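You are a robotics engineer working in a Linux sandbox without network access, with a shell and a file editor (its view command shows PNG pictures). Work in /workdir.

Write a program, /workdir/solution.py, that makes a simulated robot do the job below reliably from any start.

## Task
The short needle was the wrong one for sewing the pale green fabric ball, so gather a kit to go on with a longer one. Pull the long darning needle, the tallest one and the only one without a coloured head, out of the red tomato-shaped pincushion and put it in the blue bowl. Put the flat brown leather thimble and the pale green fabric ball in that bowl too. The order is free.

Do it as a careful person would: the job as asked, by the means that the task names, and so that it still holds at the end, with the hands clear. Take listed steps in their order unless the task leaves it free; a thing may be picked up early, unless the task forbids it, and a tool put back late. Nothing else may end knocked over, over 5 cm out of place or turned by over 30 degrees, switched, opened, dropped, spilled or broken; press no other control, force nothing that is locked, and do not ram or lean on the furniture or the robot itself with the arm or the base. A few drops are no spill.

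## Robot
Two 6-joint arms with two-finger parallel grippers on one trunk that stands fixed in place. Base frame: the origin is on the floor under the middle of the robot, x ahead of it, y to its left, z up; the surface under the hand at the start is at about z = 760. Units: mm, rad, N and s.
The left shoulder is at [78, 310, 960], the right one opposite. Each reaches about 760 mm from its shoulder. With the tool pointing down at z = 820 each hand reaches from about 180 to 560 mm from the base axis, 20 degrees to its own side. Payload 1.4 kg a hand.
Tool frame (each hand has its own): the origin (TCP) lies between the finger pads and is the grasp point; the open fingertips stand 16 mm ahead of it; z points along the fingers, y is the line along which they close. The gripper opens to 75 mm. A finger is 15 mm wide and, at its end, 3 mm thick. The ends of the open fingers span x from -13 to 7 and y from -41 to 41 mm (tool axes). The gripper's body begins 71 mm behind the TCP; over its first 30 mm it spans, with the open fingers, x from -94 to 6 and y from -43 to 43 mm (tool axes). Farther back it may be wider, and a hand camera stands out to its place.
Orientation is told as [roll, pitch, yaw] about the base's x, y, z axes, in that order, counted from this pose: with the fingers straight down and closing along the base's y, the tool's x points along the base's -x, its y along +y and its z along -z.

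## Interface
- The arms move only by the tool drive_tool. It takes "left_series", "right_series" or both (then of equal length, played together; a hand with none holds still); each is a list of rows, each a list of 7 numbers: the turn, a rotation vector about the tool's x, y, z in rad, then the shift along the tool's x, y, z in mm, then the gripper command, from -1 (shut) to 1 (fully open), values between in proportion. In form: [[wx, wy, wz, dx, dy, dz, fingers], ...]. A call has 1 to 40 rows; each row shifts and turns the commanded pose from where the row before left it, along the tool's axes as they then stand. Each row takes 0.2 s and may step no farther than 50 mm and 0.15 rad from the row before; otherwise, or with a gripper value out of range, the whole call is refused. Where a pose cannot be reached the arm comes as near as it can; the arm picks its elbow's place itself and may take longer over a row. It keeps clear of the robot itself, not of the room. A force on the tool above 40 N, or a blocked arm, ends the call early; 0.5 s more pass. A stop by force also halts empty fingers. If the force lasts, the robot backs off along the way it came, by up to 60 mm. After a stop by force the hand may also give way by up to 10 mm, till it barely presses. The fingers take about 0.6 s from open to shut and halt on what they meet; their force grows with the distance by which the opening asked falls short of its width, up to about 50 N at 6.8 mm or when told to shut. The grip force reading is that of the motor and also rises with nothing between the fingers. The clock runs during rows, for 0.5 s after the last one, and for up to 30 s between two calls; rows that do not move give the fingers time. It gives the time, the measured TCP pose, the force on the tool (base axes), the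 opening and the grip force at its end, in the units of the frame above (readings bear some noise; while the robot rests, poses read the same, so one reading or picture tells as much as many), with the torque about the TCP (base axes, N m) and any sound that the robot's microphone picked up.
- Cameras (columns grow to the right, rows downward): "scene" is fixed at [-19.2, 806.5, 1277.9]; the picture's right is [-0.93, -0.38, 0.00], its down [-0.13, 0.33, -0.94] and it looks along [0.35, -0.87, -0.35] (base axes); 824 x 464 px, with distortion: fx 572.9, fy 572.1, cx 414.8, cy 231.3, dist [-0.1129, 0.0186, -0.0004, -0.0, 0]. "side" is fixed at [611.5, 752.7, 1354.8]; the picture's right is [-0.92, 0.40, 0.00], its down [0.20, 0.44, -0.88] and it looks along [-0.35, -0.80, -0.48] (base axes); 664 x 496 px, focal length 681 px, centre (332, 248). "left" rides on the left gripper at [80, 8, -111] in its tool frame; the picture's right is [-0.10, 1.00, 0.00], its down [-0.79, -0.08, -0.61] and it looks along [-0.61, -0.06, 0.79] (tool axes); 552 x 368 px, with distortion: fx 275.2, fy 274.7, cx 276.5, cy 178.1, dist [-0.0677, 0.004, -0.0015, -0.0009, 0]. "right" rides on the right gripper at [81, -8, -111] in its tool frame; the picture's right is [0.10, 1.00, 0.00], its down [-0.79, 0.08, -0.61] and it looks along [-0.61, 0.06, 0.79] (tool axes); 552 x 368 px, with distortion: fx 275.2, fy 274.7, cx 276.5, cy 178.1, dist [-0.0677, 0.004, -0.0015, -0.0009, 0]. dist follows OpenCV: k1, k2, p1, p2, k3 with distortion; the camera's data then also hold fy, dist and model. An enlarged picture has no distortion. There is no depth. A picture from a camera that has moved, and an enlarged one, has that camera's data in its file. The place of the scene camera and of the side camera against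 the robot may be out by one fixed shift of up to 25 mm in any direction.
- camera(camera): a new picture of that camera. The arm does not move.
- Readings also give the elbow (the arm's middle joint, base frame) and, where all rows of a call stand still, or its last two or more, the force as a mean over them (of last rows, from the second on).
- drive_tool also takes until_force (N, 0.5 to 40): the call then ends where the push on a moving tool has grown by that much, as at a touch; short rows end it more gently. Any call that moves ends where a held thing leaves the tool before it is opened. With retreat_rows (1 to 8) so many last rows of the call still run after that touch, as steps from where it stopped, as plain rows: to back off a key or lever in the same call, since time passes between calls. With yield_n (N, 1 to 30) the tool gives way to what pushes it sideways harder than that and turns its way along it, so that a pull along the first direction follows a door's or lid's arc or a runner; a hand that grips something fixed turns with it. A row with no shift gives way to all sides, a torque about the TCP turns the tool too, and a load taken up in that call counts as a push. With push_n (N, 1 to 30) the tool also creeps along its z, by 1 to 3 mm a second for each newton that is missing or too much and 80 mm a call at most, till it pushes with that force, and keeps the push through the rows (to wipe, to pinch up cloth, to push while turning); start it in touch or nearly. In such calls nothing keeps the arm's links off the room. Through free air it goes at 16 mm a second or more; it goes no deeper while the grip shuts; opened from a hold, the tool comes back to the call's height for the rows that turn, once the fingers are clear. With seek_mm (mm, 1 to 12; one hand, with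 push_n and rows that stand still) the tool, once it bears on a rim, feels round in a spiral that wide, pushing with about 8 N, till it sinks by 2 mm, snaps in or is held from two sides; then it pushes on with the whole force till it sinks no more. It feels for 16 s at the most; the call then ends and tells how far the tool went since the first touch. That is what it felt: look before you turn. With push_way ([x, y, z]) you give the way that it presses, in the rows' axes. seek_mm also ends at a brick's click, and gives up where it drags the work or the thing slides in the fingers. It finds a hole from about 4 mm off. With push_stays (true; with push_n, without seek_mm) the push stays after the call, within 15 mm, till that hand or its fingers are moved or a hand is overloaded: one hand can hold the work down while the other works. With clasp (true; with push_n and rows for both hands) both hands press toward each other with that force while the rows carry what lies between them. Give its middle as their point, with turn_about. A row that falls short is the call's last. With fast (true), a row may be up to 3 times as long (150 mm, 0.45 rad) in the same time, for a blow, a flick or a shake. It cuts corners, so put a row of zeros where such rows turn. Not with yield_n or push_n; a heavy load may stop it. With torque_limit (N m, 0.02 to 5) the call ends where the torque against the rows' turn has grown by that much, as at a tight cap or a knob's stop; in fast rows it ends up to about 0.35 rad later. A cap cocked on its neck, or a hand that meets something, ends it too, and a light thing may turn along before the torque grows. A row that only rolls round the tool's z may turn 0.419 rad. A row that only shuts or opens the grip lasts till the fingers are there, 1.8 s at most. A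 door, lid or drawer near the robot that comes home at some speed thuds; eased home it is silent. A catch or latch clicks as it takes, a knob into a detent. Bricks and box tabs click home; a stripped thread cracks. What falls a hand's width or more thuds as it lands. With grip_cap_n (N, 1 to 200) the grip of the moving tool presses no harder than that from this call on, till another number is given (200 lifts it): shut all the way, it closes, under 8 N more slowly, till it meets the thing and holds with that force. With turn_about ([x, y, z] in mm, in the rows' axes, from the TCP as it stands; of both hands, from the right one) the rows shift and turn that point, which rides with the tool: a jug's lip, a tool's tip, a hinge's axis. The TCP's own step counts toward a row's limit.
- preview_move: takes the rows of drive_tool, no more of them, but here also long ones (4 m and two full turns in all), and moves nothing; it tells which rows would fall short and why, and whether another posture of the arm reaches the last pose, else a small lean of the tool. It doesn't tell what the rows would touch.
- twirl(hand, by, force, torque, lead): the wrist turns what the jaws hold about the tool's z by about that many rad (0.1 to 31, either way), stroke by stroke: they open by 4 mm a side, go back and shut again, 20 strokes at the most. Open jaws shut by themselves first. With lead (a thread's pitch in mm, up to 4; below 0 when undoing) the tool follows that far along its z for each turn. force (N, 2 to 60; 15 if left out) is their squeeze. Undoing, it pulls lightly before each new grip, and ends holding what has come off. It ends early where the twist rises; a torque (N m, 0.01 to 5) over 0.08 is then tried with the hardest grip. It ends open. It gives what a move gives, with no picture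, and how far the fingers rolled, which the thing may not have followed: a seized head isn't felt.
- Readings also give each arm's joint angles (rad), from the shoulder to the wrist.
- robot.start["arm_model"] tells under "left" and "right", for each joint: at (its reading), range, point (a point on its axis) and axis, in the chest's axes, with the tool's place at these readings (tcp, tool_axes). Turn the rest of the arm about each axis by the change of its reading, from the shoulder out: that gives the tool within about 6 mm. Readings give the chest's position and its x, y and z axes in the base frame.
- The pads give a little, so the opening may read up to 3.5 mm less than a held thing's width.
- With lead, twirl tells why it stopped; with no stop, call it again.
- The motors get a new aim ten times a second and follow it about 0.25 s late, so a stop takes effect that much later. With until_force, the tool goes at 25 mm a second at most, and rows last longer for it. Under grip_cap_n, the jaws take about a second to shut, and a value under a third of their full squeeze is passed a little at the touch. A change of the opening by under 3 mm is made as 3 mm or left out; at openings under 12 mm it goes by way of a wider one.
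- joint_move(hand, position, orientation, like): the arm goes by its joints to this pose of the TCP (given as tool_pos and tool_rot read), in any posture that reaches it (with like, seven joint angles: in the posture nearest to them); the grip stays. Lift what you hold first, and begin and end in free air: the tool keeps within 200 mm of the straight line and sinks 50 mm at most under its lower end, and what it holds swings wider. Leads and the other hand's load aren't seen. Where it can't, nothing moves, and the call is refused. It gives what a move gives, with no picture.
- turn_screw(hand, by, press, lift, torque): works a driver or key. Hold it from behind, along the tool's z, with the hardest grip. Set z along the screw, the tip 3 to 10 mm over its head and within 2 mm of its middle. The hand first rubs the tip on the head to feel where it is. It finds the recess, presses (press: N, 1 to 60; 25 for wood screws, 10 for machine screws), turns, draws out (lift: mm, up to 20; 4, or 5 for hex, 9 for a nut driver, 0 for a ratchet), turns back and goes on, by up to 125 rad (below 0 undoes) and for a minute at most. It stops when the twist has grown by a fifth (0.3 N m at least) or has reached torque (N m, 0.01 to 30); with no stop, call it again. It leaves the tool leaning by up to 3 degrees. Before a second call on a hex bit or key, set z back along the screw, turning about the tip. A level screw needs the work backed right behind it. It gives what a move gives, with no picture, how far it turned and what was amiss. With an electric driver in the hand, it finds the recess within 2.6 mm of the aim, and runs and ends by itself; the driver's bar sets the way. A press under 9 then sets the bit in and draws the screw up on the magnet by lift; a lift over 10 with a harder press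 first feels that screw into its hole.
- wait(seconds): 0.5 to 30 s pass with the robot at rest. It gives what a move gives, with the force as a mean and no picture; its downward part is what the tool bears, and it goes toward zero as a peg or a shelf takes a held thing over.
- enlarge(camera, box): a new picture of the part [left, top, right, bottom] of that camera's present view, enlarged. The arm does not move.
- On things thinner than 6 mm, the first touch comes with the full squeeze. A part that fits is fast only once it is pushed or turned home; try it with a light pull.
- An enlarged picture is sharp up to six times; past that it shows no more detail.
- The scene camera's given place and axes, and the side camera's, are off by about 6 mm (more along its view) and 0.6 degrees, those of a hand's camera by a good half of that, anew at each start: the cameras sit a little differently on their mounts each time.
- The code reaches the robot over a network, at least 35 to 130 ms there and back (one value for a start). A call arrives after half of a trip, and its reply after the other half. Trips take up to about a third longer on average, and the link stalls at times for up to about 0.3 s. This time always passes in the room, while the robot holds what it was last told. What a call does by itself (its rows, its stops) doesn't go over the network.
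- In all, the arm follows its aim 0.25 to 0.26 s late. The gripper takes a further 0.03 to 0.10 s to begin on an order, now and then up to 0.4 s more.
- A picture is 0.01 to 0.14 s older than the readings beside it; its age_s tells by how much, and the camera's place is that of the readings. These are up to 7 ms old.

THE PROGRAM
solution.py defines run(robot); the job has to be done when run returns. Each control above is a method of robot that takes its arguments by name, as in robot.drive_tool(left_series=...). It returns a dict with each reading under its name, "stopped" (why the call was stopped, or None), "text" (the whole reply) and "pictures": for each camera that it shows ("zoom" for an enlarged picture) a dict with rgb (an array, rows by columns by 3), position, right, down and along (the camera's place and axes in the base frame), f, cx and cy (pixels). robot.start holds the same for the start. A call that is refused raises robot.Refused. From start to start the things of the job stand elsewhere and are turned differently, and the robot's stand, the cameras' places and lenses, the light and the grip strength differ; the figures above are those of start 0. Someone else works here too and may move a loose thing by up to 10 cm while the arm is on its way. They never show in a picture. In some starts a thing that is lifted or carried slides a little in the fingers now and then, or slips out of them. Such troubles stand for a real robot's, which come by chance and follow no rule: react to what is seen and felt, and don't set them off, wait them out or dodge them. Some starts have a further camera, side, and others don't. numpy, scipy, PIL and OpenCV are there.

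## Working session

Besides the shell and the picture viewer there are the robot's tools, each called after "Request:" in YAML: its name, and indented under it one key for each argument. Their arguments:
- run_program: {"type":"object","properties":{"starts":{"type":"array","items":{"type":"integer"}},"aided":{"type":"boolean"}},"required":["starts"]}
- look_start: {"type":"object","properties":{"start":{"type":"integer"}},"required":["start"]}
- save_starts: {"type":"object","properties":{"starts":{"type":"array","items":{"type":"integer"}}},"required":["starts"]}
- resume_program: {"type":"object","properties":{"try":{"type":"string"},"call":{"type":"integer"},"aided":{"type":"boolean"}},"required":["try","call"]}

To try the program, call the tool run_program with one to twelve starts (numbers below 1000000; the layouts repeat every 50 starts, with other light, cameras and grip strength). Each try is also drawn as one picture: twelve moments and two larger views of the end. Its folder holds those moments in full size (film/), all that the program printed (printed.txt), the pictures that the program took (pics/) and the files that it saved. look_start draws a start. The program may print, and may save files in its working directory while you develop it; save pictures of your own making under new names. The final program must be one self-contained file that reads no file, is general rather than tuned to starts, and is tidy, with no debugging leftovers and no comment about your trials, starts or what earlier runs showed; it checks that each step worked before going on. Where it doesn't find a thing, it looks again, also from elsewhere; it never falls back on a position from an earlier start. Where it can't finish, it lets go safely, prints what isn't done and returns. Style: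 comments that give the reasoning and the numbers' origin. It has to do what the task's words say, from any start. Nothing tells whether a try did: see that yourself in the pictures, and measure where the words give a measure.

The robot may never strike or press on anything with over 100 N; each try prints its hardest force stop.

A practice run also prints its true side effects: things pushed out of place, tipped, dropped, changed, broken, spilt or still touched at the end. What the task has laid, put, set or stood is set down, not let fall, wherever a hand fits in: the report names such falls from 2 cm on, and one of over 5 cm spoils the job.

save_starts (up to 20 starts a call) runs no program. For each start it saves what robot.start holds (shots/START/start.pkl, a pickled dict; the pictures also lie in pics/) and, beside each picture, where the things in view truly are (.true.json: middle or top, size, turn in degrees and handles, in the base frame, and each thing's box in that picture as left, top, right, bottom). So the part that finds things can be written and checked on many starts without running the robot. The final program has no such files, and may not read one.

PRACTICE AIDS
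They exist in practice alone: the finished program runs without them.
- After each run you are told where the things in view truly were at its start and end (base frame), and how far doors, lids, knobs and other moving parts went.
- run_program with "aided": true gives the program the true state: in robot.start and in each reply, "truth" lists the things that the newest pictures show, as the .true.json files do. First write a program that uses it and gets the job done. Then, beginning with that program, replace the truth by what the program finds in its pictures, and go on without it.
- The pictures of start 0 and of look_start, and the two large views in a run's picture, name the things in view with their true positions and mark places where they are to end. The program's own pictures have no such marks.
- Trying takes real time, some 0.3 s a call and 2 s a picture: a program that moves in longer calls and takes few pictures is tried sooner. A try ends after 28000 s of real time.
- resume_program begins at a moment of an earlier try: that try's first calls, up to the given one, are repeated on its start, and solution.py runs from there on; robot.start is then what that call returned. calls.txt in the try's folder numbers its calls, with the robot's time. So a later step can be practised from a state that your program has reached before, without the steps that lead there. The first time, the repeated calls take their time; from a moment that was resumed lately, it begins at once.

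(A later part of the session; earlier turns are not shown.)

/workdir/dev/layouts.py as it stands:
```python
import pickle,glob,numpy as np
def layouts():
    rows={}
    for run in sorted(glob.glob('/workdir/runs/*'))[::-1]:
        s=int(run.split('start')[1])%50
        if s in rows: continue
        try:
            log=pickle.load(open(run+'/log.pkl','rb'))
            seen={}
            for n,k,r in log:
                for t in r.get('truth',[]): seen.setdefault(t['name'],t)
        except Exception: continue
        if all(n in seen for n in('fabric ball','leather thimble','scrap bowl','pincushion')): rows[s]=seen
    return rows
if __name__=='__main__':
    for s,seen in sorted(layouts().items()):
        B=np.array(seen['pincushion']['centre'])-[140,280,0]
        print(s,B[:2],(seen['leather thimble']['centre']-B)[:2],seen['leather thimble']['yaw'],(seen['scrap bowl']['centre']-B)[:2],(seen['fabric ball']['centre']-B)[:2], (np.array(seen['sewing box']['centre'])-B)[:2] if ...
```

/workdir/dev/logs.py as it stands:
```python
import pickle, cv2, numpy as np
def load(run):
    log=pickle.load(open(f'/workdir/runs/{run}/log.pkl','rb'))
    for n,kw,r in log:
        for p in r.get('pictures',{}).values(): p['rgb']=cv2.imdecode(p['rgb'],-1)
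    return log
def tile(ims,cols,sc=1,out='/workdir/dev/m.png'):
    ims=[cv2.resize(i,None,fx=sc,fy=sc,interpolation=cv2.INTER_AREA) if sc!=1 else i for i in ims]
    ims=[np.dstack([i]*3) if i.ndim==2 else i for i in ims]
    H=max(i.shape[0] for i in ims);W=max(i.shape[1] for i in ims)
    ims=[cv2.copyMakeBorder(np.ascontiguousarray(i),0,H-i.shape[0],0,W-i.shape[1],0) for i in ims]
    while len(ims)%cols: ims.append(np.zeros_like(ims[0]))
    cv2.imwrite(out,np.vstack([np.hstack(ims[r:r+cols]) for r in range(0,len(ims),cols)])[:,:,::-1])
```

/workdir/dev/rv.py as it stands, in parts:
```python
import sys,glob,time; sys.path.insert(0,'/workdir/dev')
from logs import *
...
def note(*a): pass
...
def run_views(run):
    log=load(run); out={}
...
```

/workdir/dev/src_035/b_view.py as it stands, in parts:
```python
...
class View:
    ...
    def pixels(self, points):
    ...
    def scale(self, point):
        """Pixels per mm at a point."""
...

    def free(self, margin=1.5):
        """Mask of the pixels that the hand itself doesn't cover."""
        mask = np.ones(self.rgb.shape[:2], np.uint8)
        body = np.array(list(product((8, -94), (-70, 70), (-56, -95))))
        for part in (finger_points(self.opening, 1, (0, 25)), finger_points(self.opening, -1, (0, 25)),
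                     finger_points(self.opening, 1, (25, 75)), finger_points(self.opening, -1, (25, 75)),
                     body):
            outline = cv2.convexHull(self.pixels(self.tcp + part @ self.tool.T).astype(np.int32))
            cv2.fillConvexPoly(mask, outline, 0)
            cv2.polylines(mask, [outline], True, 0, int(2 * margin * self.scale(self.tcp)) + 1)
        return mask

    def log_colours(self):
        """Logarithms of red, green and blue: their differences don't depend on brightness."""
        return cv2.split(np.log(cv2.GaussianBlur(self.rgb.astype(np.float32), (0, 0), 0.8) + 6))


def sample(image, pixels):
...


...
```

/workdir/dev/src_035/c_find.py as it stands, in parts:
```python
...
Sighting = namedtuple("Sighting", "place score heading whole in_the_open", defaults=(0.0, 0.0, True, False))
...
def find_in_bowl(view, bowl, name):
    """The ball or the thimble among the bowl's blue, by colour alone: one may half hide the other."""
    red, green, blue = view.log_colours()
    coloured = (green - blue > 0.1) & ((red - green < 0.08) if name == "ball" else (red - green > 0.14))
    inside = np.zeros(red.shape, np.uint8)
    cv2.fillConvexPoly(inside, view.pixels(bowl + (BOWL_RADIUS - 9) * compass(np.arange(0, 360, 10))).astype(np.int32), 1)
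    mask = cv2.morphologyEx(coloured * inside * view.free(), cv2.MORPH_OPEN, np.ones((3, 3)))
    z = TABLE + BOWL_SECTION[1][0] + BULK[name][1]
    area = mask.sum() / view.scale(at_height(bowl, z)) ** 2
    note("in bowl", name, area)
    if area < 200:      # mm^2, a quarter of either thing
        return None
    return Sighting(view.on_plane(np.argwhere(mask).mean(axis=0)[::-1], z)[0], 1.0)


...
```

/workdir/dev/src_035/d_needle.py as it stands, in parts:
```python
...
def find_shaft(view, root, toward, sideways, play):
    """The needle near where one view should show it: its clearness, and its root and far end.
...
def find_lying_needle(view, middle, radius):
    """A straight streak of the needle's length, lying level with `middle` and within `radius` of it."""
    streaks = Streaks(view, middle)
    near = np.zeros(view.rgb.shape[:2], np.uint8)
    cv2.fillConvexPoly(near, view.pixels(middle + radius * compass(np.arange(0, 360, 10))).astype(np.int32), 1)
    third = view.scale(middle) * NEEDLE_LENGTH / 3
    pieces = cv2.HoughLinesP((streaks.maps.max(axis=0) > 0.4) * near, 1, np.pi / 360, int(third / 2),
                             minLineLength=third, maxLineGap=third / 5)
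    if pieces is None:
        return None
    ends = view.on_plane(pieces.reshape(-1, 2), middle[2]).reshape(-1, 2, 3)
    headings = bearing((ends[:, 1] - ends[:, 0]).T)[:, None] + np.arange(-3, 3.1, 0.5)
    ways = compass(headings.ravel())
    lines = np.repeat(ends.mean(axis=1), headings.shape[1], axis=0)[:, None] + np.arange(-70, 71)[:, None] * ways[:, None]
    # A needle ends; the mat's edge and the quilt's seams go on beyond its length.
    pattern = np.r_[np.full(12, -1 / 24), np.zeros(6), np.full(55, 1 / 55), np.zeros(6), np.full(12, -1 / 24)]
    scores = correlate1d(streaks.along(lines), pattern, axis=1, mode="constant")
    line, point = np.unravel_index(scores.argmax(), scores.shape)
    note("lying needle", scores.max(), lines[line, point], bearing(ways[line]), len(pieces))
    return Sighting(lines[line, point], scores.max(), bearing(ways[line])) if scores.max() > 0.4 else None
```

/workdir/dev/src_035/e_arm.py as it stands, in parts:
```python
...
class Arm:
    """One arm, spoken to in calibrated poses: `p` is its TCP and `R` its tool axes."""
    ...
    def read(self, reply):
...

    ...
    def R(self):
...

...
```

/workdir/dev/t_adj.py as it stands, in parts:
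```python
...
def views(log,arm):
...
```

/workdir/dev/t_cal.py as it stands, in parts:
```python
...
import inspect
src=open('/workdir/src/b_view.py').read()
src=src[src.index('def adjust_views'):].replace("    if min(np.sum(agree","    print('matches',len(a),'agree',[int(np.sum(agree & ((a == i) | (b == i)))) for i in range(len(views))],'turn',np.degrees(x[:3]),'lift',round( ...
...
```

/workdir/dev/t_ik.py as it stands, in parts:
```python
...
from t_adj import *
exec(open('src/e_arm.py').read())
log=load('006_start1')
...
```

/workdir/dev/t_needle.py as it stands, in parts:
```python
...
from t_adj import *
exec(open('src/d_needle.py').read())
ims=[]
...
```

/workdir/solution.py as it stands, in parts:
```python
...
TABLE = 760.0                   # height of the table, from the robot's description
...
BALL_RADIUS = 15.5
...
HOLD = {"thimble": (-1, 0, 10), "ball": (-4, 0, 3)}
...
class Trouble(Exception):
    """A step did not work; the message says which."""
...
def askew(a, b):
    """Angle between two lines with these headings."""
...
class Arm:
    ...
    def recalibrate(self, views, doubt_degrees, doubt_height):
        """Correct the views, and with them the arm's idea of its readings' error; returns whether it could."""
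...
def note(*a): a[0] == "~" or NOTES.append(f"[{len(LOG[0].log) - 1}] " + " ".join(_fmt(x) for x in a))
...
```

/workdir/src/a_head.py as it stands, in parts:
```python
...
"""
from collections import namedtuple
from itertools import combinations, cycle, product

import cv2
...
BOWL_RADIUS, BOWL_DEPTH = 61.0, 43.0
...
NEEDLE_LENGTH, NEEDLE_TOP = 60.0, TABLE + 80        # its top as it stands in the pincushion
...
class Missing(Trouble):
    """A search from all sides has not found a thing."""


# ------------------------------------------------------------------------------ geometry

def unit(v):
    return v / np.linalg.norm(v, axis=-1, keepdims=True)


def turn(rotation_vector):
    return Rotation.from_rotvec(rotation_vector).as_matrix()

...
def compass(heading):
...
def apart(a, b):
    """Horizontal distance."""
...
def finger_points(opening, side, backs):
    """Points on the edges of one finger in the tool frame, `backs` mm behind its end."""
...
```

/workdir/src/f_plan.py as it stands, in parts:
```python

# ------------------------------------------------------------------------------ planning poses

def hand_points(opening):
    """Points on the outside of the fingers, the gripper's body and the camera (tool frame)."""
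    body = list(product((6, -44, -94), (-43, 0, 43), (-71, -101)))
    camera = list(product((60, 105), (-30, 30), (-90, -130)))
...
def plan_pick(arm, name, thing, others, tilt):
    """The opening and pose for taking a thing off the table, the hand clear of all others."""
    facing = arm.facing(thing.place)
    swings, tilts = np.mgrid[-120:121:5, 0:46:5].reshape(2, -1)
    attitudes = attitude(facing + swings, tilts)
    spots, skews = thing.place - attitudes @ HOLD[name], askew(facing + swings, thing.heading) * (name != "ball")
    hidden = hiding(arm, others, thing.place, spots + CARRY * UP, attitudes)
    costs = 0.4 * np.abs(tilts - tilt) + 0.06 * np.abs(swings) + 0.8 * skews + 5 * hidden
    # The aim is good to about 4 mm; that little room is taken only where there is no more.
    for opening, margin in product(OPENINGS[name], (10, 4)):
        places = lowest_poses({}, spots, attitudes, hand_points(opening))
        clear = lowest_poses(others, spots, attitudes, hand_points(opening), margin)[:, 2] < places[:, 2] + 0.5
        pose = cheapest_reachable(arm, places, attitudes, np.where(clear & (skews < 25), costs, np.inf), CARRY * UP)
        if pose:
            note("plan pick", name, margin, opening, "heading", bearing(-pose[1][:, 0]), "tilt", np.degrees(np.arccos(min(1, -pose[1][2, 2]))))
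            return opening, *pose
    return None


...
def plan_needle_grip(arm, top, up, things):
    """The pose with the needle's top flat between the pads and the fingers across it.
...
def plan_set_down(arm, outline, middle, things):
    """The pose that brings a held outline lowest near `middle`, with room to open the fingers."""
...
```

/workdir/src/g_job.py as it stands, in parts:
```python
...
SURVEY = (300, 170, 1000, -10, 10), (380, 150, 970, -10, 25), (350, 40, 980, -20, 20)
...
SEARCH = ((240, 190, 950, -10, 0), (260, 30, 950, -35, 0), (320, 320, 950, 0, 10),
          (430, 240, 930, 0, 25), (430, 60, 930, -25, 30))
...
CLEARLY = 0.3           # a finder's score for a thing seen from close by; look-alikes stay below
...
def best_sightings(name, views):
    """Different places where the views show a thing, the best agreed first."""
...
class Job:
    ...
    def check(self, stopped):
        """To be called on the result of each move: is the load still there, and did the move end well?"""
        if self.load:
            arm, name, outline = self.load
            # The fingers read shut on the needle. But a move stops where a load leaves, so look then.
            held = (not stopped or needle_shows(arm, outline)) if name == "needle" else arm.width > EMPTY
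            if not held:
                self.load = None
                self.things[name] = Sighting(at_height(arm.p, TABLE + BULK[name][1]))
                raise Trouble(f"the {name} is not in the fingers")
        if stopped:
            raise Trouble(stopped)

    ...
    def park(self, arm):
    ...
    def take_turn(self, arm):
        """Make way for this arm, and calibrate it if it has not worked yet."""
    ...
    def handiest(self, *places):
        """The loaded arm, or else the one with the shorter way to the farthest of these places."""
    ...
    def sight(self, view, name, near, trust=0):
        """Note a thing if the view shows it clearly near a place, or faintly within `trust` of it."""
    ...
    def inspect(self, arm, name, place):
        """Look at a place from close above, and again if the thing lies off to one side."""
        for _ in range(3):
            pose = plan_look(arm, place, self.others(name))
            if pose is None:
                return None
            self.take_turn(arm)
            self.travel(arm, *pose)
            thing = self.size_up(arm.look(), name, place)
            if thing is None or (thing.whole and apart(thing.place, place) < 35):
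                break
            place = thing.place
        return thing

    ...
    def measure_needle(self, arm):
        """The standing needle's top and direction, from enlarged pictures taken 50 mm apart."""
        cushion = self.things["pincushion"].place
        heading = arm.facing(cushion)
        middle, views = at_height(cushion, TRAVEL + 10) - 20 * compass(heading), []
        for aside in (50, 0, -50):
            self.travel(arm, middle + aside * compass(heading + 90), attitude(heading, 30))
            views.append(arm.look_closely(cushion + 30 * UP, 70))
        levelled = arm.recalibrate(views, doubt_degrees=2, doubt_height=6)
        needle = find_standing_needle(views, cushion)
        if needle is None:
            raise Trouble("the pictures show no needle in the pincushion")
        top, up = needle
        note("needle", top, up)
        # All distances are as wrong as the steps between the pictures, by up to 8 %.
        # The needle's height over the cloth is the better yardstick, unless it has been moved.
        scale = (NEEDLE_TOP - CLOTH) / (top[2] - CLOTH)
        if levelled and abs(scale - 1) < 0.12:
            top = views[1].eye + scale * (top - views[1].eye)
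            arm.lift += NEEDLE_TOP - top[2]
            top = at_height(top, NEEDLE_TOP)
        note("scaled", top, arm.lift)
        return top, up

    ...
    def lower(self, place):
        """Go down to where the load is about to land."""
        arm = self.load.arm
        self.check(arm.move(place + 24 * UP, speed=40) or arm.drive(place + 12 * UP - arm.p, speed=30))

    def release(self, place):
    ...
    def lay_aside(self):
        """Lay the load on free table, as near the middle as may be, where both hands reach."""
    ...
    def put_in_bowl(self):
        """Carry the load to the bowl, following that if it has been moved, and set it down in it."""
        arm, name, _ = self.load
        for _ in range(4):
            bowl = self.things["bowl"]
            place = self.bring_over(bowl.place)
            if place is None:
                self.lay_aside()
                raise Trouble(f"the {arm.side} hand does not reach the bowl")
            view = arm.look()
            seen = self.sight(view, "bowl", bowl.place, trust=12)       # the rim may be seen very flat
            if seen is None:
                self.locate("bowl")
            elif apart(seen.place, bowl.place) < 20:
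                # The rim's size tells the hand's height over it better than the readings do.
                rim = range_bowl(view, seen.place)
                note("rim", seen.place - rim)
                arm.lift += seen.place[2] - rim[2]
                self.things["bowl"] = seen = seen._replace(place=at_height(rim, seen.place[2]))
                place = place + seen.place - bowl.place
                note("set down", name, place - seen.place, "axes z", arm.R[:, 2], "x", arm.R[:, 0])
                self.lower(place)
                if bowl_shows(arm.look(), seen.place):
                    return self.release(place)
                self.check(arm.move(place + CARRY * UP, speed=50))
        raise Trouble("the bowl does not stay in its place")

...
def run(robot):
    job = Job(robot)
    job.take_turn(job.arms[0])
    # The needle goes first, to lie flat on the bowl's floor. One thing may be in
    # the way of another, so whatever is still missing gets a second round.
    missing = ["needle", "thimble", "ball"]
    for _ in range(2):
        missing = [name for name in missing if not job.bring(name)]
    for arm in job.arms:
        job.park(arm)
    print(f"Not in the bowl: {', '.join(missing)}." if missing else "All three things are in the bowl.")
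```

```bash
cd /workdir && python3 dev/stat.py '039*' | cut -c1-120; for s in 100 104 110 112; do grep -E 'EXP spoil pinc|\] needle |scaled|shaft|TROUBLE needle|skew left' runs/039_start$s/notes.txt | cut -c1-150; echo; done;  python3 - <<'E'
import pickle,numpy as np
for run in ('039_start100','039_start110'):
  log=pickle.load(open(f'/workdir/runs/{run}/log.pkl','rb')); last=None
  for i,(n,k,r) in enumerate(log):
    t=[t for t in r.get('truth',[]) if 'bowl' in t['name']]
    if t and n=='drive_tool':
        s=(t[0]['centre'],t[0]['tilt'],t[0]['yaw'])
        if s!=last: print(run,i,r.get('left_tool_pos') if 'left_series' in k else r.get('right_tool_pos'),s)
        last=s
E
```

```text
039_start100  bowl  2.8 mm   0 deg tilt  0 | hion  3.2 mm   6 deg tilt  0 | needle z 787.0 (believed 780.17) [778.0, 796
039_start101  bowl  0.0 mm  -1 deg tilt  0 | hion  7.1 mm   2 deg tilt  0 | needle z 781.0 (believed 781.84) [767.0, 795
039_start104  bowl  1.0 mm   0 deg tilt  0 | hion  3.2 mm   5 deg tilt  0 | needle z 788.0 (believed 781.15) [778.0, 798
039_start105  bowl  0.0 mm   0 deg tilt  0 | hion  3.2 mm   3 deg tilt  0 | needle z 781.0 (believed 781.92) [767.0, 796
039_start110  bowl  3.6 mm   7 deg tilt  1 | hion  3.6 mm   4 deg tilt  0 | needle z 780.0 (believed 783.49) [768.0, 791
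039_start112  bowl  0.0 mm   1 deg tilt  0 | hion  6.7 mm   2 deg tilt  0 | needle z 787.0 (believed 782.15) [775.0, 799
[10] skew left True [-2.7 -0.4  1.9] 5.18
[13] EXP spoil pincushion [-65.7   0.3   0. ]
[22] skew left True [-2.9 -0.9  1.9] 3.58
[22] needle [441.6 183.1 846.5] [-0.5  0.3  0.8]
[22] scaled [427.9 186.1 840. ] -10.30
[26] shaft 0.21 [ -9.4  -6.8 -27.7] tilt 43.51 0.47
[26] TROUBLE needle the needle is no longer where it was
[41] skew left True [-2.6 -0.2  1.5] 1.09
[41] needle [488.  178.4 839. ] [0.1 0.3 1. ]
[41] scaled [490.2 177.9 840. ] 3.63
[45] shaft 0.81 [-2.6 -0.8 -1.5] tilt 43.67 36.68

[10] skew left True [ 0.5 -2.   0.5] 3.18
[13] EXP spoil pincushion [-53.7  33.5   0. ]
[22] skew left True [ 0.9 -1.6  0.6] 3.64
[22] needle [546.7 180.4 836.5] [-0.5  0.3  0.8]
[22] scaled [554.9 178.1 840. ] 12.04
[26] shaft 0.46 [ 4.2  1.  11.7] tilt 44.57 -0.07
[26] TROUBLE needle the needle is no longer where it was
[41] skew left True [ 0.8 -1.5  0.8] 5.37
[41] needle [593.  179.1 842. ] [0.2 0.3 0.9]
[41] scaled [589.1 179.5 840. ] 1.14
[45] shaft 0.91 [ 2.2 -1.3  1.2] tilt 42.69 16.17

[10] skew left True [ 1.1 -3.6 -0.7] 1.79
[13] EXP spoil pincushion [-88.1  -4.9   0. ]
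[22] skew left True [ 1.4 -4.2 -0.3] 4.08
[22] needle [525.1 142.4 833. ] [-0.6 -0.   0.8]
[22] scaled [544.  135.7 840. ] 22.35
[26] shaft 1.00 [ -9.9  -5.9 -28.7] tilt 44.27 -28.08
[26] TROUBLE needle the needle is no longer where it was
[41] skew left True [ 1.8 -3.4 -0.7] 9.09
[41] needle [593.5 179.5 842.5] [0.2 0.3 0.9]
[41] scaled [588.8 180.2 840. ] 3.72
[45] shaft 0.94 [ 1.9 -2.   1. ] tilt 42.70 16.82

[10] skew left True [ 4.7  0.4 -1.1] -4.47
[13] EXP spoil pincushion [-95.5  10.3   0. ]
[22] skew left True [2.6 1.1 0.8] 0.63
[22] needle [514.4 190.6 851. ] [-0.5 -0.3  0.8]
[22] scaled [514.4 190.6 851. ] 0.63
[26] shaft 0.17 [-4.4 10.4 -4.8] tilt 44.46 -19.82
[26] TROUBLE needle the needle is no longer where it was
[41] skew left True [2.7 3.  0.5] 2.48
[41] needle [599.1 170.9 846. ] [0.2 0.3 0.9]
[41] scaled [587.8 173.  840. ] -10.61
[45] shaft 0.90 [-1.3 -0.6 -0.8] tilt 44.86 16.10

039_start100 1 [266.5, -398.7, 990.6] ([335.0, -7.0, 782.0], 0, -139.0)
039_start100 166 [320.1, -1.3, 829.5] ([333.0, -9.0, 782.0], 0, -139.0)
039_start110 1 [269.9, -398.9, 992.2] ([427.0, -2.0, 782.0], 0, 96.0)
039_start110 66 [439.4, 23.5, 798.1] ([429.0, -1.0, 782.0], 1, 100.0)
039_start110 69 [433.6, 26.1, 861.0] ([430.0, 0.0, 782.0], 0, 103.0)
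```

```bash
cd /workdir/dev && cat > t_cush.py <<'E'
from rv import *
import os,re
for run in sorted(os.path.basename(d) for g in ('031*','032*','038*','039*') for d in glob.glob('/workdir/runs/'+g)):
    log,V=run_views(run); N=open(f'/workdir/runs/{run}/notes.txt').read()
    for m in re.finditer(r'\[(\d+)\] skew \w+ \w+.*\n(?:\[\d+\] needle|\[\d+\] TROUBLE needle)',N):
        i=int(m.group(1)); vs=[V[j] for j in sorted(V) if j<=i][-3:]
        T=[t for n,k,r in log[:i+1] for t in r.get('truth',[]) if t['name']=='pincushion'][-1]['centre']
        out=[]
        for v in vs:
            f=best_sightings('pincushion',[v])
            out.append('%.2f %s d%4.1f'%(f[0].score,'W' if f[0].whole else '-',apart(f[0].place,np.array(T))) if f else 'none       ')
        print(run,i,out)
E
python3 t_cush.py
```

```text
031_start55 22 ['1.03 W d 3.9', '1.18 W d 5.3', '1.16 W d 6.6']
031_start56 22 ['0.98 W d 1.8', '0.85 W d 2.0', '0.91 W d 3.3']
031_start57 22 ['1.18 W d 9.6', '1.16 - d 9.8', '0.93 W d 8.7']
031_start58 22 ['1.18 W d 3.1', '1.15 W d 1.4', '0.93 W d 0.9']
031_start59 22 ['0.94 W d 4.8', '1.08 W d 4.9', '1.00 W d 4.0']
031_start60 22 ['0.91 W d 3.8', '0.79 W d 3.1', '0.89 W d 4.2']
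031_start61 22 ['1.17 - d 5.4', '1.17 - d 0.8', '1.19 W d 2.1']
031_start62 22 ['1.15 - d 7.0', '1.19 - d 6.6', '1.18 W d 8.6']
032_start58 22 ['1.18 W d 3.4', '1.16 W d 2.3', '0.99 W d 2.2']
032_start63 22 ['1.00 W d 0.8', '1.17 - d 0.9', '1.18 - d 1.4']
032_start64 22 ['1.02 W d 4.9', '1.18 - d 6.9', '1.14 W d 7.2']
032_start65 22 ['0.96 W d 5.3', '1.19 - d 7.1', '1.02 W d 7.6']
032_start66 22 ['1.16 - d 2.3', '1.04 - d 5.0', '1.04 - d 7.0']
032_start67 22 ['1.00 W d 1.0', '0.84 W d 2.1', '1.19 W d 2.7']
032_start68 22 ['1.04 W d 3.0', '1.04 W d 3.4', '1.03 W d 3.2']
032_start72 22 ['1.19 W d 2.8', '1.19 - d 2.1', '1.03 W d 0.9']
038_start70 22 ['1.01 W d 5.1', '1.18 W d 8.3', '1.17 W d 9.7']
038_start71 22 ['1.18 - d 4.6', '0.84 W d 2.8', '0.84 W d 3.7']
038_start72 22 ['1.04 W d 2.8', '1.19 - d 2.0', '0.94 W d 0.8']
038_start73 22 ['0.90 W d 1.5', '1.17 - d 0.7', '0.89 W d 2.1']
038_start74 22 ['1.19 W d 3.4', '1.19 - d 4.5', '1.19 W d 4.8']
038_start75 22 ['1.16 W d 6.2', '1.17 W d 8.4', '1.08 W d 8.9']
038_start76 22 ['0.93 W d 5.3', '1.01 W d 7.1', '1.15 W d 8.0']
038_start77 22 ['1.06 - d 6.0', '0.91 - d 6.9', '0.95 - d 7.8']
038_start78 22 ['0.87 W d 6.0', '1.11 - d 4.0', '0.85 W d 5.1']
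038_start79 22 ['0.84 W d 4.3', '1.01 - d 5.0', '1.03 - d 6.3']
039_start100 22 ['1.04 W d 4.0', '1.01 W d 3.2', '1.00 W d 5.0']
039_start100 41 ['0.55 W d12.5', '0.45 W d10.2', '0.61 W d10.4']
039_start101 22 ['1.11 W d 1.4', '0.99 W d 1.3', '0.96 W d 3.2']
039_start101 37 ['1.02 W d 3.7', '0.89 W d 3.3', '0.99 W d 2.9']
039_start104 22 ['1.05 W d 2.1', '1.15 W d 0.2', '1.01 W d 1.5']
039_start104 41 ['0.97 W d 8.0', '0.86 W d 8.0', '0.93 W d 8.7']
039_start105 22 ['1.06 W d11.2', '1.05 W d14.9', '1.04 W d15.7']
039_start105 37 ['1.06 - d11.3', '1.04 W d12.2', '0.92 W d11.5']
039_start110 22 ['1.05 W d 4.6', '0.92 W d 6.3', '0.90 W d 7.0']
039_start110 41 ['0.86 - d19.3', '0.81 - d18.5', '0.79 - d19.5']
039_start112 22 ['1.10 W d12.1', '1.03 W d17.5', '0.75 - d18.5']
039_start112 41 ['0.99 W d13.3', '1.10 W d14.7', '1.08 - d13.6']
```

```bash
cd /workdir && python3 - <<'E'
def sub(p,old,new):
    s=open(p).read(); assert s.count(old)==1,(p,old,s.count(old)); open(p,'w').write(s.replace(old,new))
sub('src/g_job.py','''        levelled = arm.recalibrate(views, doubt_degrees=2, doubt_height=6)
''','''        seen = self.sight(views[-1], "pincushion", cushion)
        if seen is None or apart(seen.place, cushion) > 25:
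            raise Trouble("the pincushion is no longer where it was")
        levelled = arm.recalibrate(views, doubt_degrees=2, doubt_height=6)
''')
E
dev/build.sh final; awk 'length>110{print FILENAME": "FNR": "length}' solution.py | wc -l;  awk 'length>120{print FNR": "length": "$0}' solution.py; python3 - <<'E'
import ast,re,collections
src=open('/workdir/solution.py').read(); t=ast.parse(src)
names=collections.Counter(re.findall(r'[A-Za-z_]\w*',src))
defs=set()
for n in ast.walk(t):
    if isinstance(n,(ast.FunctionDef,ast.ClassDef)): defs.add(n.name)
    elif isinstance(n,ast.Name) and isinstance(n.ctx,ast.Store): defs.add(n.id)
    elif isinstance(n,ast.Attribute) and isinstance(n.ctx,ast.Store): defs.add(n.attr)
    elif isinstance(n,ast.alias): defs.add(n.asname or n.name)
print([d for d in defs if names[d]<2])
for f in ast.walk(t):
    if isinstance(f,ast.FunctionDef):
        st={n.id for n in ast.walk(f) if isinstance(n,ast.Name) and isinstance(n.ctx,ast.Store)}|{a.arg for a in f.args.args}
        ld={n.id for n in ast.walk(f) if isinstance(n,ast.Name) and isinstance(n.ctx,ast.Load)}
        u=st-ld-{'_','self'}
        if u: print(f.name,u)
E
```

```text
1430 solution.py
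25
524: 134:         return cv2.filter2D(image * shown, -1, kernel) / np.maximum(cv2.filter2D(shown, -1, np.abs(kernel)), np.abs(kernel).sum() / 3)
544: 122:     cv2.fillConvexPoly(inside, view.pixels(bowl + (BOWL_RADIUS - 9) * compass(np.arange(0, 360, 10))).astype(np.int32), 1)
671: 122:     lines = np.repeat(ends.mean(axis=1), headings.shape[1], axis=0)[:, None] + np.arange(-70, 71)[:, None] * ways[:, None]
[]
put_in_bowl {'name'}
```

```bash
cd /workdir && python3 - <<'E'
def sub(p,old,new):
    s=open(p).read(); assert s.count(old)==1,(p,old,s.count(old)); open(p,'w').write(s.replace(old,new))
p='src/a_head.py'
sub(p,'from collections import namedtuple\n','from collections import namedtuple\nfrom contextlib import contextmanager\n')
sub(p,'''    """A search from all sides has not found a thing."""
''','''    """A search from all sides has not found a thing."""


@contextmanager
def reported(step):
    """Tell of a step that did not work, and go on."""
    try:
        yield
    except Trouble as trouble:
        print(f"{step}: {trouble}")
''')
p='src/b_view.py'
sub(p,'''    def log_colours(self):''','''    def disc(self, middle, radius):
        """Mask of the pixels that show a level disc."""
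        mask = np.zeros(self.rgb.shape[:2], np.uint8)
        outline = self.pixels(middle + radius * compass(np.arange(0, 360, 10)))
        return cv2.fillConvexPoly(mask, outline.astype(np.int32), 1)

    def log_colours(self):''')
sub(p,'''        for part in (finger_points(self.opening, 1, (0, 25)), finger_points(self.opening, -1, (0, 25)),
                     finger_points(self.opening, 1, (25, 75)), finger_points(self.opening, -1, (25, 75)),
                     body):
''','''        fingers = [finger_points(self.opening, *part) for part in product((1, -1), ((0, 25), (25, 75)))]
        for part in *fingers, body:
''')
p='src/c_find.py'
sub(p,'''    inside = np.zeros(red.shape, np.uint8)
    cv2.fillConvexPoly(inside, view.pixels(bowl + (BOWL_RADIUS - 9) * compass(np.arange(0, 360, 10))).astype(np.int32), 1)
    mask = cv2.morphologyEx(coloured * inside * view.free(), cv2.MORPH_OPEN, np.ones((3, 3)))
''','''    inside = view.disc(bowl, BOWL_RADIUS - 9) * view.free()
    mask = cv2.morphologyEx(coloured * inside, cv2.MORPH_OPEN, np.ones((3, 3)))
''')
sub(p,'''        return cv2.filter2D(image * shown, -1, kernel) / np.maximum(cv2.filter2D(shown, -1, np.abs(kernel)), np.abs(kernel).sum() / 3)
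''','''        weight = np.maximum(cv2.filter2D(shown, -1, np.abs(kernel)), np.abs(kernel).sum() / 3)
        return cv2.filter2D(image * shown, -1, kernel) / weight
''')
p='src/d_needle.py'
sub(p,'''    near = np.zeros(view.rgb.shape[:2], np.uint8)
    cv2.fillConvexPoly(near, view.pixels(middle + radius * compass(np.arange(0, 360, 10))).astype(np.int32), 1)
    third = view.scale(middle) * NEEDLE_LENGTH / 3
    pieces = cv2.HoughLinesP((streaks.maps.max(axis=0) > 0.4) * near, 1, np.pi / 360, int(third / 2),
                             minLineLength=third, maxLineGap=third / 5)
''','''    mask = (streaks.maps.max(axis=0) > 0.4) * view.disc(middle, radius)
    third = view.scale(middle) * NEEDLE_LENGTH / 3
    pieces = cv2.HoughLinesP(mask, 1, np.pi / 360, int(third / 2), minLineLength=third, maxLineGap=third / 5)
''')
sub(p,'''    lines = np.repeat(ends.mean(axis=1), headings.shape[1], axis=0)[:, None] + np.arange(-70, 71)[:, None] * ways[:, None]
''','''    middles = np.repeat(ends.mean(axis=1), headings.shape[1], axis=0)
    lines = middles[:, None] + np.arange(-70, 71)[:, None] * ways[:, None]
''')
p='src/g_job.py'
sub(p,'''        arm, name, _ = self.load
        for _ in range(4):
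            bowl =''','''        arm = self.load.arm
        for _ in range(4):
            bowl =''')
sub(p,'note("set down", name,','note("set down", self.load.name,')
sub(p,'''        if self.load:
            self.lay_aside()
        return False
''','''        for _ in range(3):
            if self.load:
                with reported(f"laying down the {self.load.name}"):
                    self.lay_aside()
        return False
''')
sub(p,'''    job.take_turn(job.arms[0])
''','''    with reported("first look"):
        job.take_turn(job.arms[0])
''')
sub(p,'''        job.park(arm)
    print''','''        with reported(f"clearing the {arm.side} hand"):
            job.park(arm)
    print''')
E
dev/build.sh final; awk 'length>112{print FNR": "length": "$0}' solution.py
```

```text
1448 solution.py
211: 114:     return sample(image, middles + outward + shifts[:, None]) - sample(image, middles - outward + shifts[:, None])
512: 113:     on_circle = np.searchsorted(radii, circles[:, 2:] + circles[:, :2] @ spokes[:, :2].T), np.arange(len(spokes))
600: 120:             stripe = np.minimum(middle - one, middle - other).clip(0) + np.minimum(one - middle, other - middle).clip(0)
715: 116:         self.home = np.array(model["tcp"]) + chest, Rotation.from_matrix(np.array(model["tool_axes"]).T).as_matrix()
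752: 117:             angles = np.clip(angles + step / np.maximum(1, np.abs(step).max(axis=1, keepdims=True) / 0.5), low, high)
907: 113:     spots, skews = thing.place - attitudes @ HOLD[name], askew(facing + swings, thing.heading) * (name != "ball")
914: 116:         pose = cheapest_reachable(arm, places, attitudes, np.where(clear & (skews < 25), costs, np.inf), CARRY * UP)
976: 113:         return thing.place + BALL_RADIUS * unit(np.array([d for d in product((-1.0, 0, 1), repeat=3) if any(d)]))
1011: 114:     clearness = [find_shaft(view, start, start + 0.7 * (point - root), arm.R[:, 1], play=3)[0] for start in roots]
1101: 114:         found = next((s for s in found if s.score > CLEARLY * (0.5 if apart(s.place, near) < trust else 1)), None)
1136: 116:         for outlooks, arm in [(SURVEY, self.load.arm)] if self.load else product((SURVEY, SEARCH), self.arms[::-1]):
1143: 116:             arm = self.handiest(place, self.things["bowl"].place) if "bowl" in self.things else self.handiest(place)
1185: 113:         """Bring the hand over a thing on the table, turned to take it; returns the opening and pose for that."""
1367: 115:         spots = np.array([(x, y, TABLE) for y in sorted(range(-240, 241, 30), key=abs) for x in (420, 380)], float)
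```

```bash
cd /workdir/dev && cat > t_reach.py <<'E'
from rv import *
import rv, types
from layouts import layouts
log=load('038_start72'); robot=types.SimpleNamespace(start=log[0][2])
arm=Arm(robot,'left')
top=np.array([590,178,840.]); up=unit(np.array([.2,.3,.93]))
place,axes=plan_needle_grip(arm,top,up,{})
outline=(top-np.linspace(0,60,7)[:,None]*up-place)@axes*[1,0,1]
arm.reading=(place+80*up,axes); arm.width=0
for x in (300,380,460,520,560):
    row=[]
    for y in (-200,-160,-120,-80,-40,0):
        b=np.array([x,y,803.]); p=plan_set_down(arm,outline,b,{'bowl':Sighting(b)})
        row.append('  -- ' if p is None else '%5.0f'%(p[0]+p[1]@outline.mean(0))[2])
    print(x,' '.join(row))
print(sorted((int(T['scrap bowl']['centre'][0]),int(T['scrap bowl']['centre'][1])) for T in layouts().values()))
E
python3 t_reach.py
```

```text
300   782   782   780   780   780   780
380   785   783   781   780   780   780
460   796   794   783   783   782   781
520   796   796   796   786   786   781
560   --    796   796   796   786   781
[(308, 113), (321, 62), (326, 58), (327, 133), (334, -21), (335, -7), (338, 52), (359, -30), (359, -20), (364, 32), (367, 63), (377, -20), (393, 28), (393, 75), (403, 94), (408, -50), (409, 14), (424, 50), (427, -2), (432, 76), (437, -16), (439, -66), (439, -1), (439, 84), (443, 0), (446, 20), (458, -13), (488, -6), (527, 58), (529, 4)]
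```

```bash
cd /workdir && python3 - <<'E'
def sub(p,old,new):
    s=open(p).read(); assert s.count(old)==1,(p,old,s.count(old)); open(p,'w').write(s.replace(old,new))
sub('src/b_view.py','''    return sample(image, middles + outward + shifts[:, None]) - sample(image, middles - outward + shifts[:, None])
''','''    shifted = middles + shifts[:, None]
    return sample(image, shifted + outward) - sample(image, shifted - outward)
''')
sub('src/c_find.py','''    on_circle = np.searchsorted(radii, circles[:, 2:] + circles[:, :2] @ spokes[:, :2].T), np.arange(len(spokes))
''','''    crossings = circles[:, 2:] + circles[:, :2] @ spokes[:, :2].T
    on_circle = np.searchsorted(radii, crossings), np.arange(len(spokes))
''')
sub('src/d_needle.py','''            stripe = np.minimum(middle - one, middle - other).clip(0) + np.minimum(one - middle, other - middle).clip(0)
''','''            stripe = (middle - np.maximum(one, other)).clip(0) + (np.minimum(one, other) - middle).clip(0)
''')
p='src/e_arm.py'
sub(p,'''        self.home = np.array(model["tcp"]) + chest, Rotation.from_matrix(np.array(model["tool_axes"]).T).as_matrix()
''','''        tool_axes = Rotation.from_matrix(np.array(model["tool_axes"]).T).as_matrix()
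        self.home = np.array(model["tcp"]) + chest, tool_axes
''')
sub(p,'''            angles = np.clip(angles + step / np.maximum(1, np.abs(step).max(axis=1, keepdims=True) / 0.5), low, high)
''','''            step /= np.maximum(1, np.abs(step).max(axis=1, keepdims=True) / 0.5)
            angles = np.clip(angles + step, low, high)
''')
p='src/f_plan.py'
sub(p,'''    spots, skews = thing.place - attitudes @ HOLD[name], askew(facing + swings, thing.heading) * (name != "ball")
''','''    spots = thing.place - attitudes @ HOLD[name]
    skews = askew(facing + swings, thing.heading) * (name != "ball")
''')
sub(p,'''    costs = 0.4 * np.abs(tilts - tilt) + 0.06 * np.abs(swings) + 0.8 * skews + 5 * hidden
''','''    costs = 0.4 * np.abs(tilts - tilt) + 0.06 * np.abs(swings) + 0.8 * skews + 5 * hidden
    costs[skews >= 25] = np.inf         # the thimble would no longer fit between the fingers
''')
sub(p,'np.where(clear & (skews < 25), costs, np.inf)','np.where(clear, costs, np.inf)')
sub(p,'''        return thing.place + BALL_RADIUS * unit(np.array([d for d in product((-1.0, 0, 1), repeat=3) if any(d)]))
''','''        ways = np.array([way for way in product((-1.0, 0.0, 1.0), repeat=3) if any(way)])
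        return thing.place + BALL_RADIUS * unit(ways)
''')
sub(p,'''
# ------------------------------------------------------------------------------ planning poses
''','''
# ------------------------------------------------------------------------------ planning poses
# Each planner tries a grid of attitudes, drops those that would hit something, and takes the
# cheapest one in reach. The costs are per degree or mm away from the pose that suits best.
''')
p='src/g_job.py'
sub(p,'''    clearness = [find_shaft(view, start, start + 0.7 * (point - root), arm.R[:, 1], play=3)[0] for start in roots]
''','''    shaft = 0.7 * (point - root)
    clearness = [find_shaft(view, start, start + shaft, arm.R[:, 1], play=3)[0] for start in roots]
''')
sub(p,'''        found = next((s for s in found if s.score > CLEARLY * (0.5 if apart(s.place, near) < trust else 1)), None)
        if found:
            self.things[name] = found
        return found
''','''        for seen in found:
            if seen.score > (CLEARLY / 2 if apart(seen.place, near) < trust else CLEARLY):
                self.things[name] = seen
                return seen
        return None
''')
sub(p,'''        for outlooks, arm in [(SURVEY, self.load.arm)] if self.load else product((SURVEY, SEARCH), self.arms[::-1]):
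''','''        rounds = [(SURVEY, self.load.arm)] if self.load else product((SURVEY, SEARCH), self.arms[::-1])
        for outlooks, arm in rounds:
''')
sub(p,'''            arm = self.handiest(place, self.things["bowl"].place) if "bowl" in self.things else self.handiest(place)
''','''            arm = self.handiest(place, self.things["bowl"].place if "bowl" in self.things else place)
''')
sub(p,'''"""Bring the hand over a thing on the table, turned to take it; returns the opening and pose for that."""''','''"""Bring the hand over a thing, turned to take it; returns the opening and pose for that."""''')
sub(p,'''        spots = np.array([(x, y, TABLE) for y in sorted(range(-240, 241, 30), key=abs) for x in (420, 380)], float)
''','''        spots = np.array([(x, y, TABLE) for y in sorted(range(-240, 241, 30), key=abs) for x in (420, 380)])
''')
E
dev/build.sh final; awk 'length>110{print FNR": "length": "$0}' solution.py; python3 - <<'E'
import re
L=open('/workdir/solution.py').read().split('\n')
for i,l in enumerate(L):
    if re.match(r'(def |class |# ---|@)',l) and i>2 and not L[i-1].startswith(('@','#')):
        b=0
        while L[i-1-b]=='': b+=1
        if b!=2: print(i+1,b,l[:70])
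E
grep -niE 'trial|start [0-9]|run[s ]|tested|earlier|debug|note' solution.py
```

```text
1460 solution.py
493: 112:         body = view.pixels(np.vstack([place + f * (thimble_shape(place, heading) - place) for f in (0.3, 0.6)]))
549: 112:         inward = inward - sum(mean_over(ring * offset / distance, part) for offset, part in zip(offsets, slope))
836: 111:         """Correct the views, and with them the arm's idea of its readings' error; returns whether it could."""
904: 111:     costs = 0.2 * np.abs(tilts - 10) + 0.06 * np.abs(swings) + 5 * hiding(arm, others, spot, places, attitudes)
921: 111:         clear = lowest_poses(others, spots, attitudes, hand_points(opening), margin)[:, 2] < places[:, 2] + 0.5
1009: 112:             max((s.score for s in others if apart(s.place, sighting.place) < 20), default=0) for others in seen)
1239: 112:         """Close the fingers on a thing, their tips standing on the table; returns where the TCP is for that."""
78 1 def unit(v):
136 1 class View:
584 1 class Streaks:
694 1 # --------------------------------------------------------------------
696 1 class Arm:
847 1 def hand_points(opening):
988 1 # --------------------------------------------------------------------
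33:# camera's side runs straight back, the other one flares out by 0.85 per mm.
610:        run = pixels[..., -1:, :] - pixels[..., :1, :]
663:    The expected line runs from `root` to `toward`; each end may be off `sideways` by `play`.
760:        """Run rows, with the fingers as last set. Returns why the call was stopped, if it was."""
1084:        """Measure the errors of the camera's mount and of the readings, and note what is in view."""
1109:        """Note a thing if the view shows it clearly near a place, or faintly within `trust` of it."""
```

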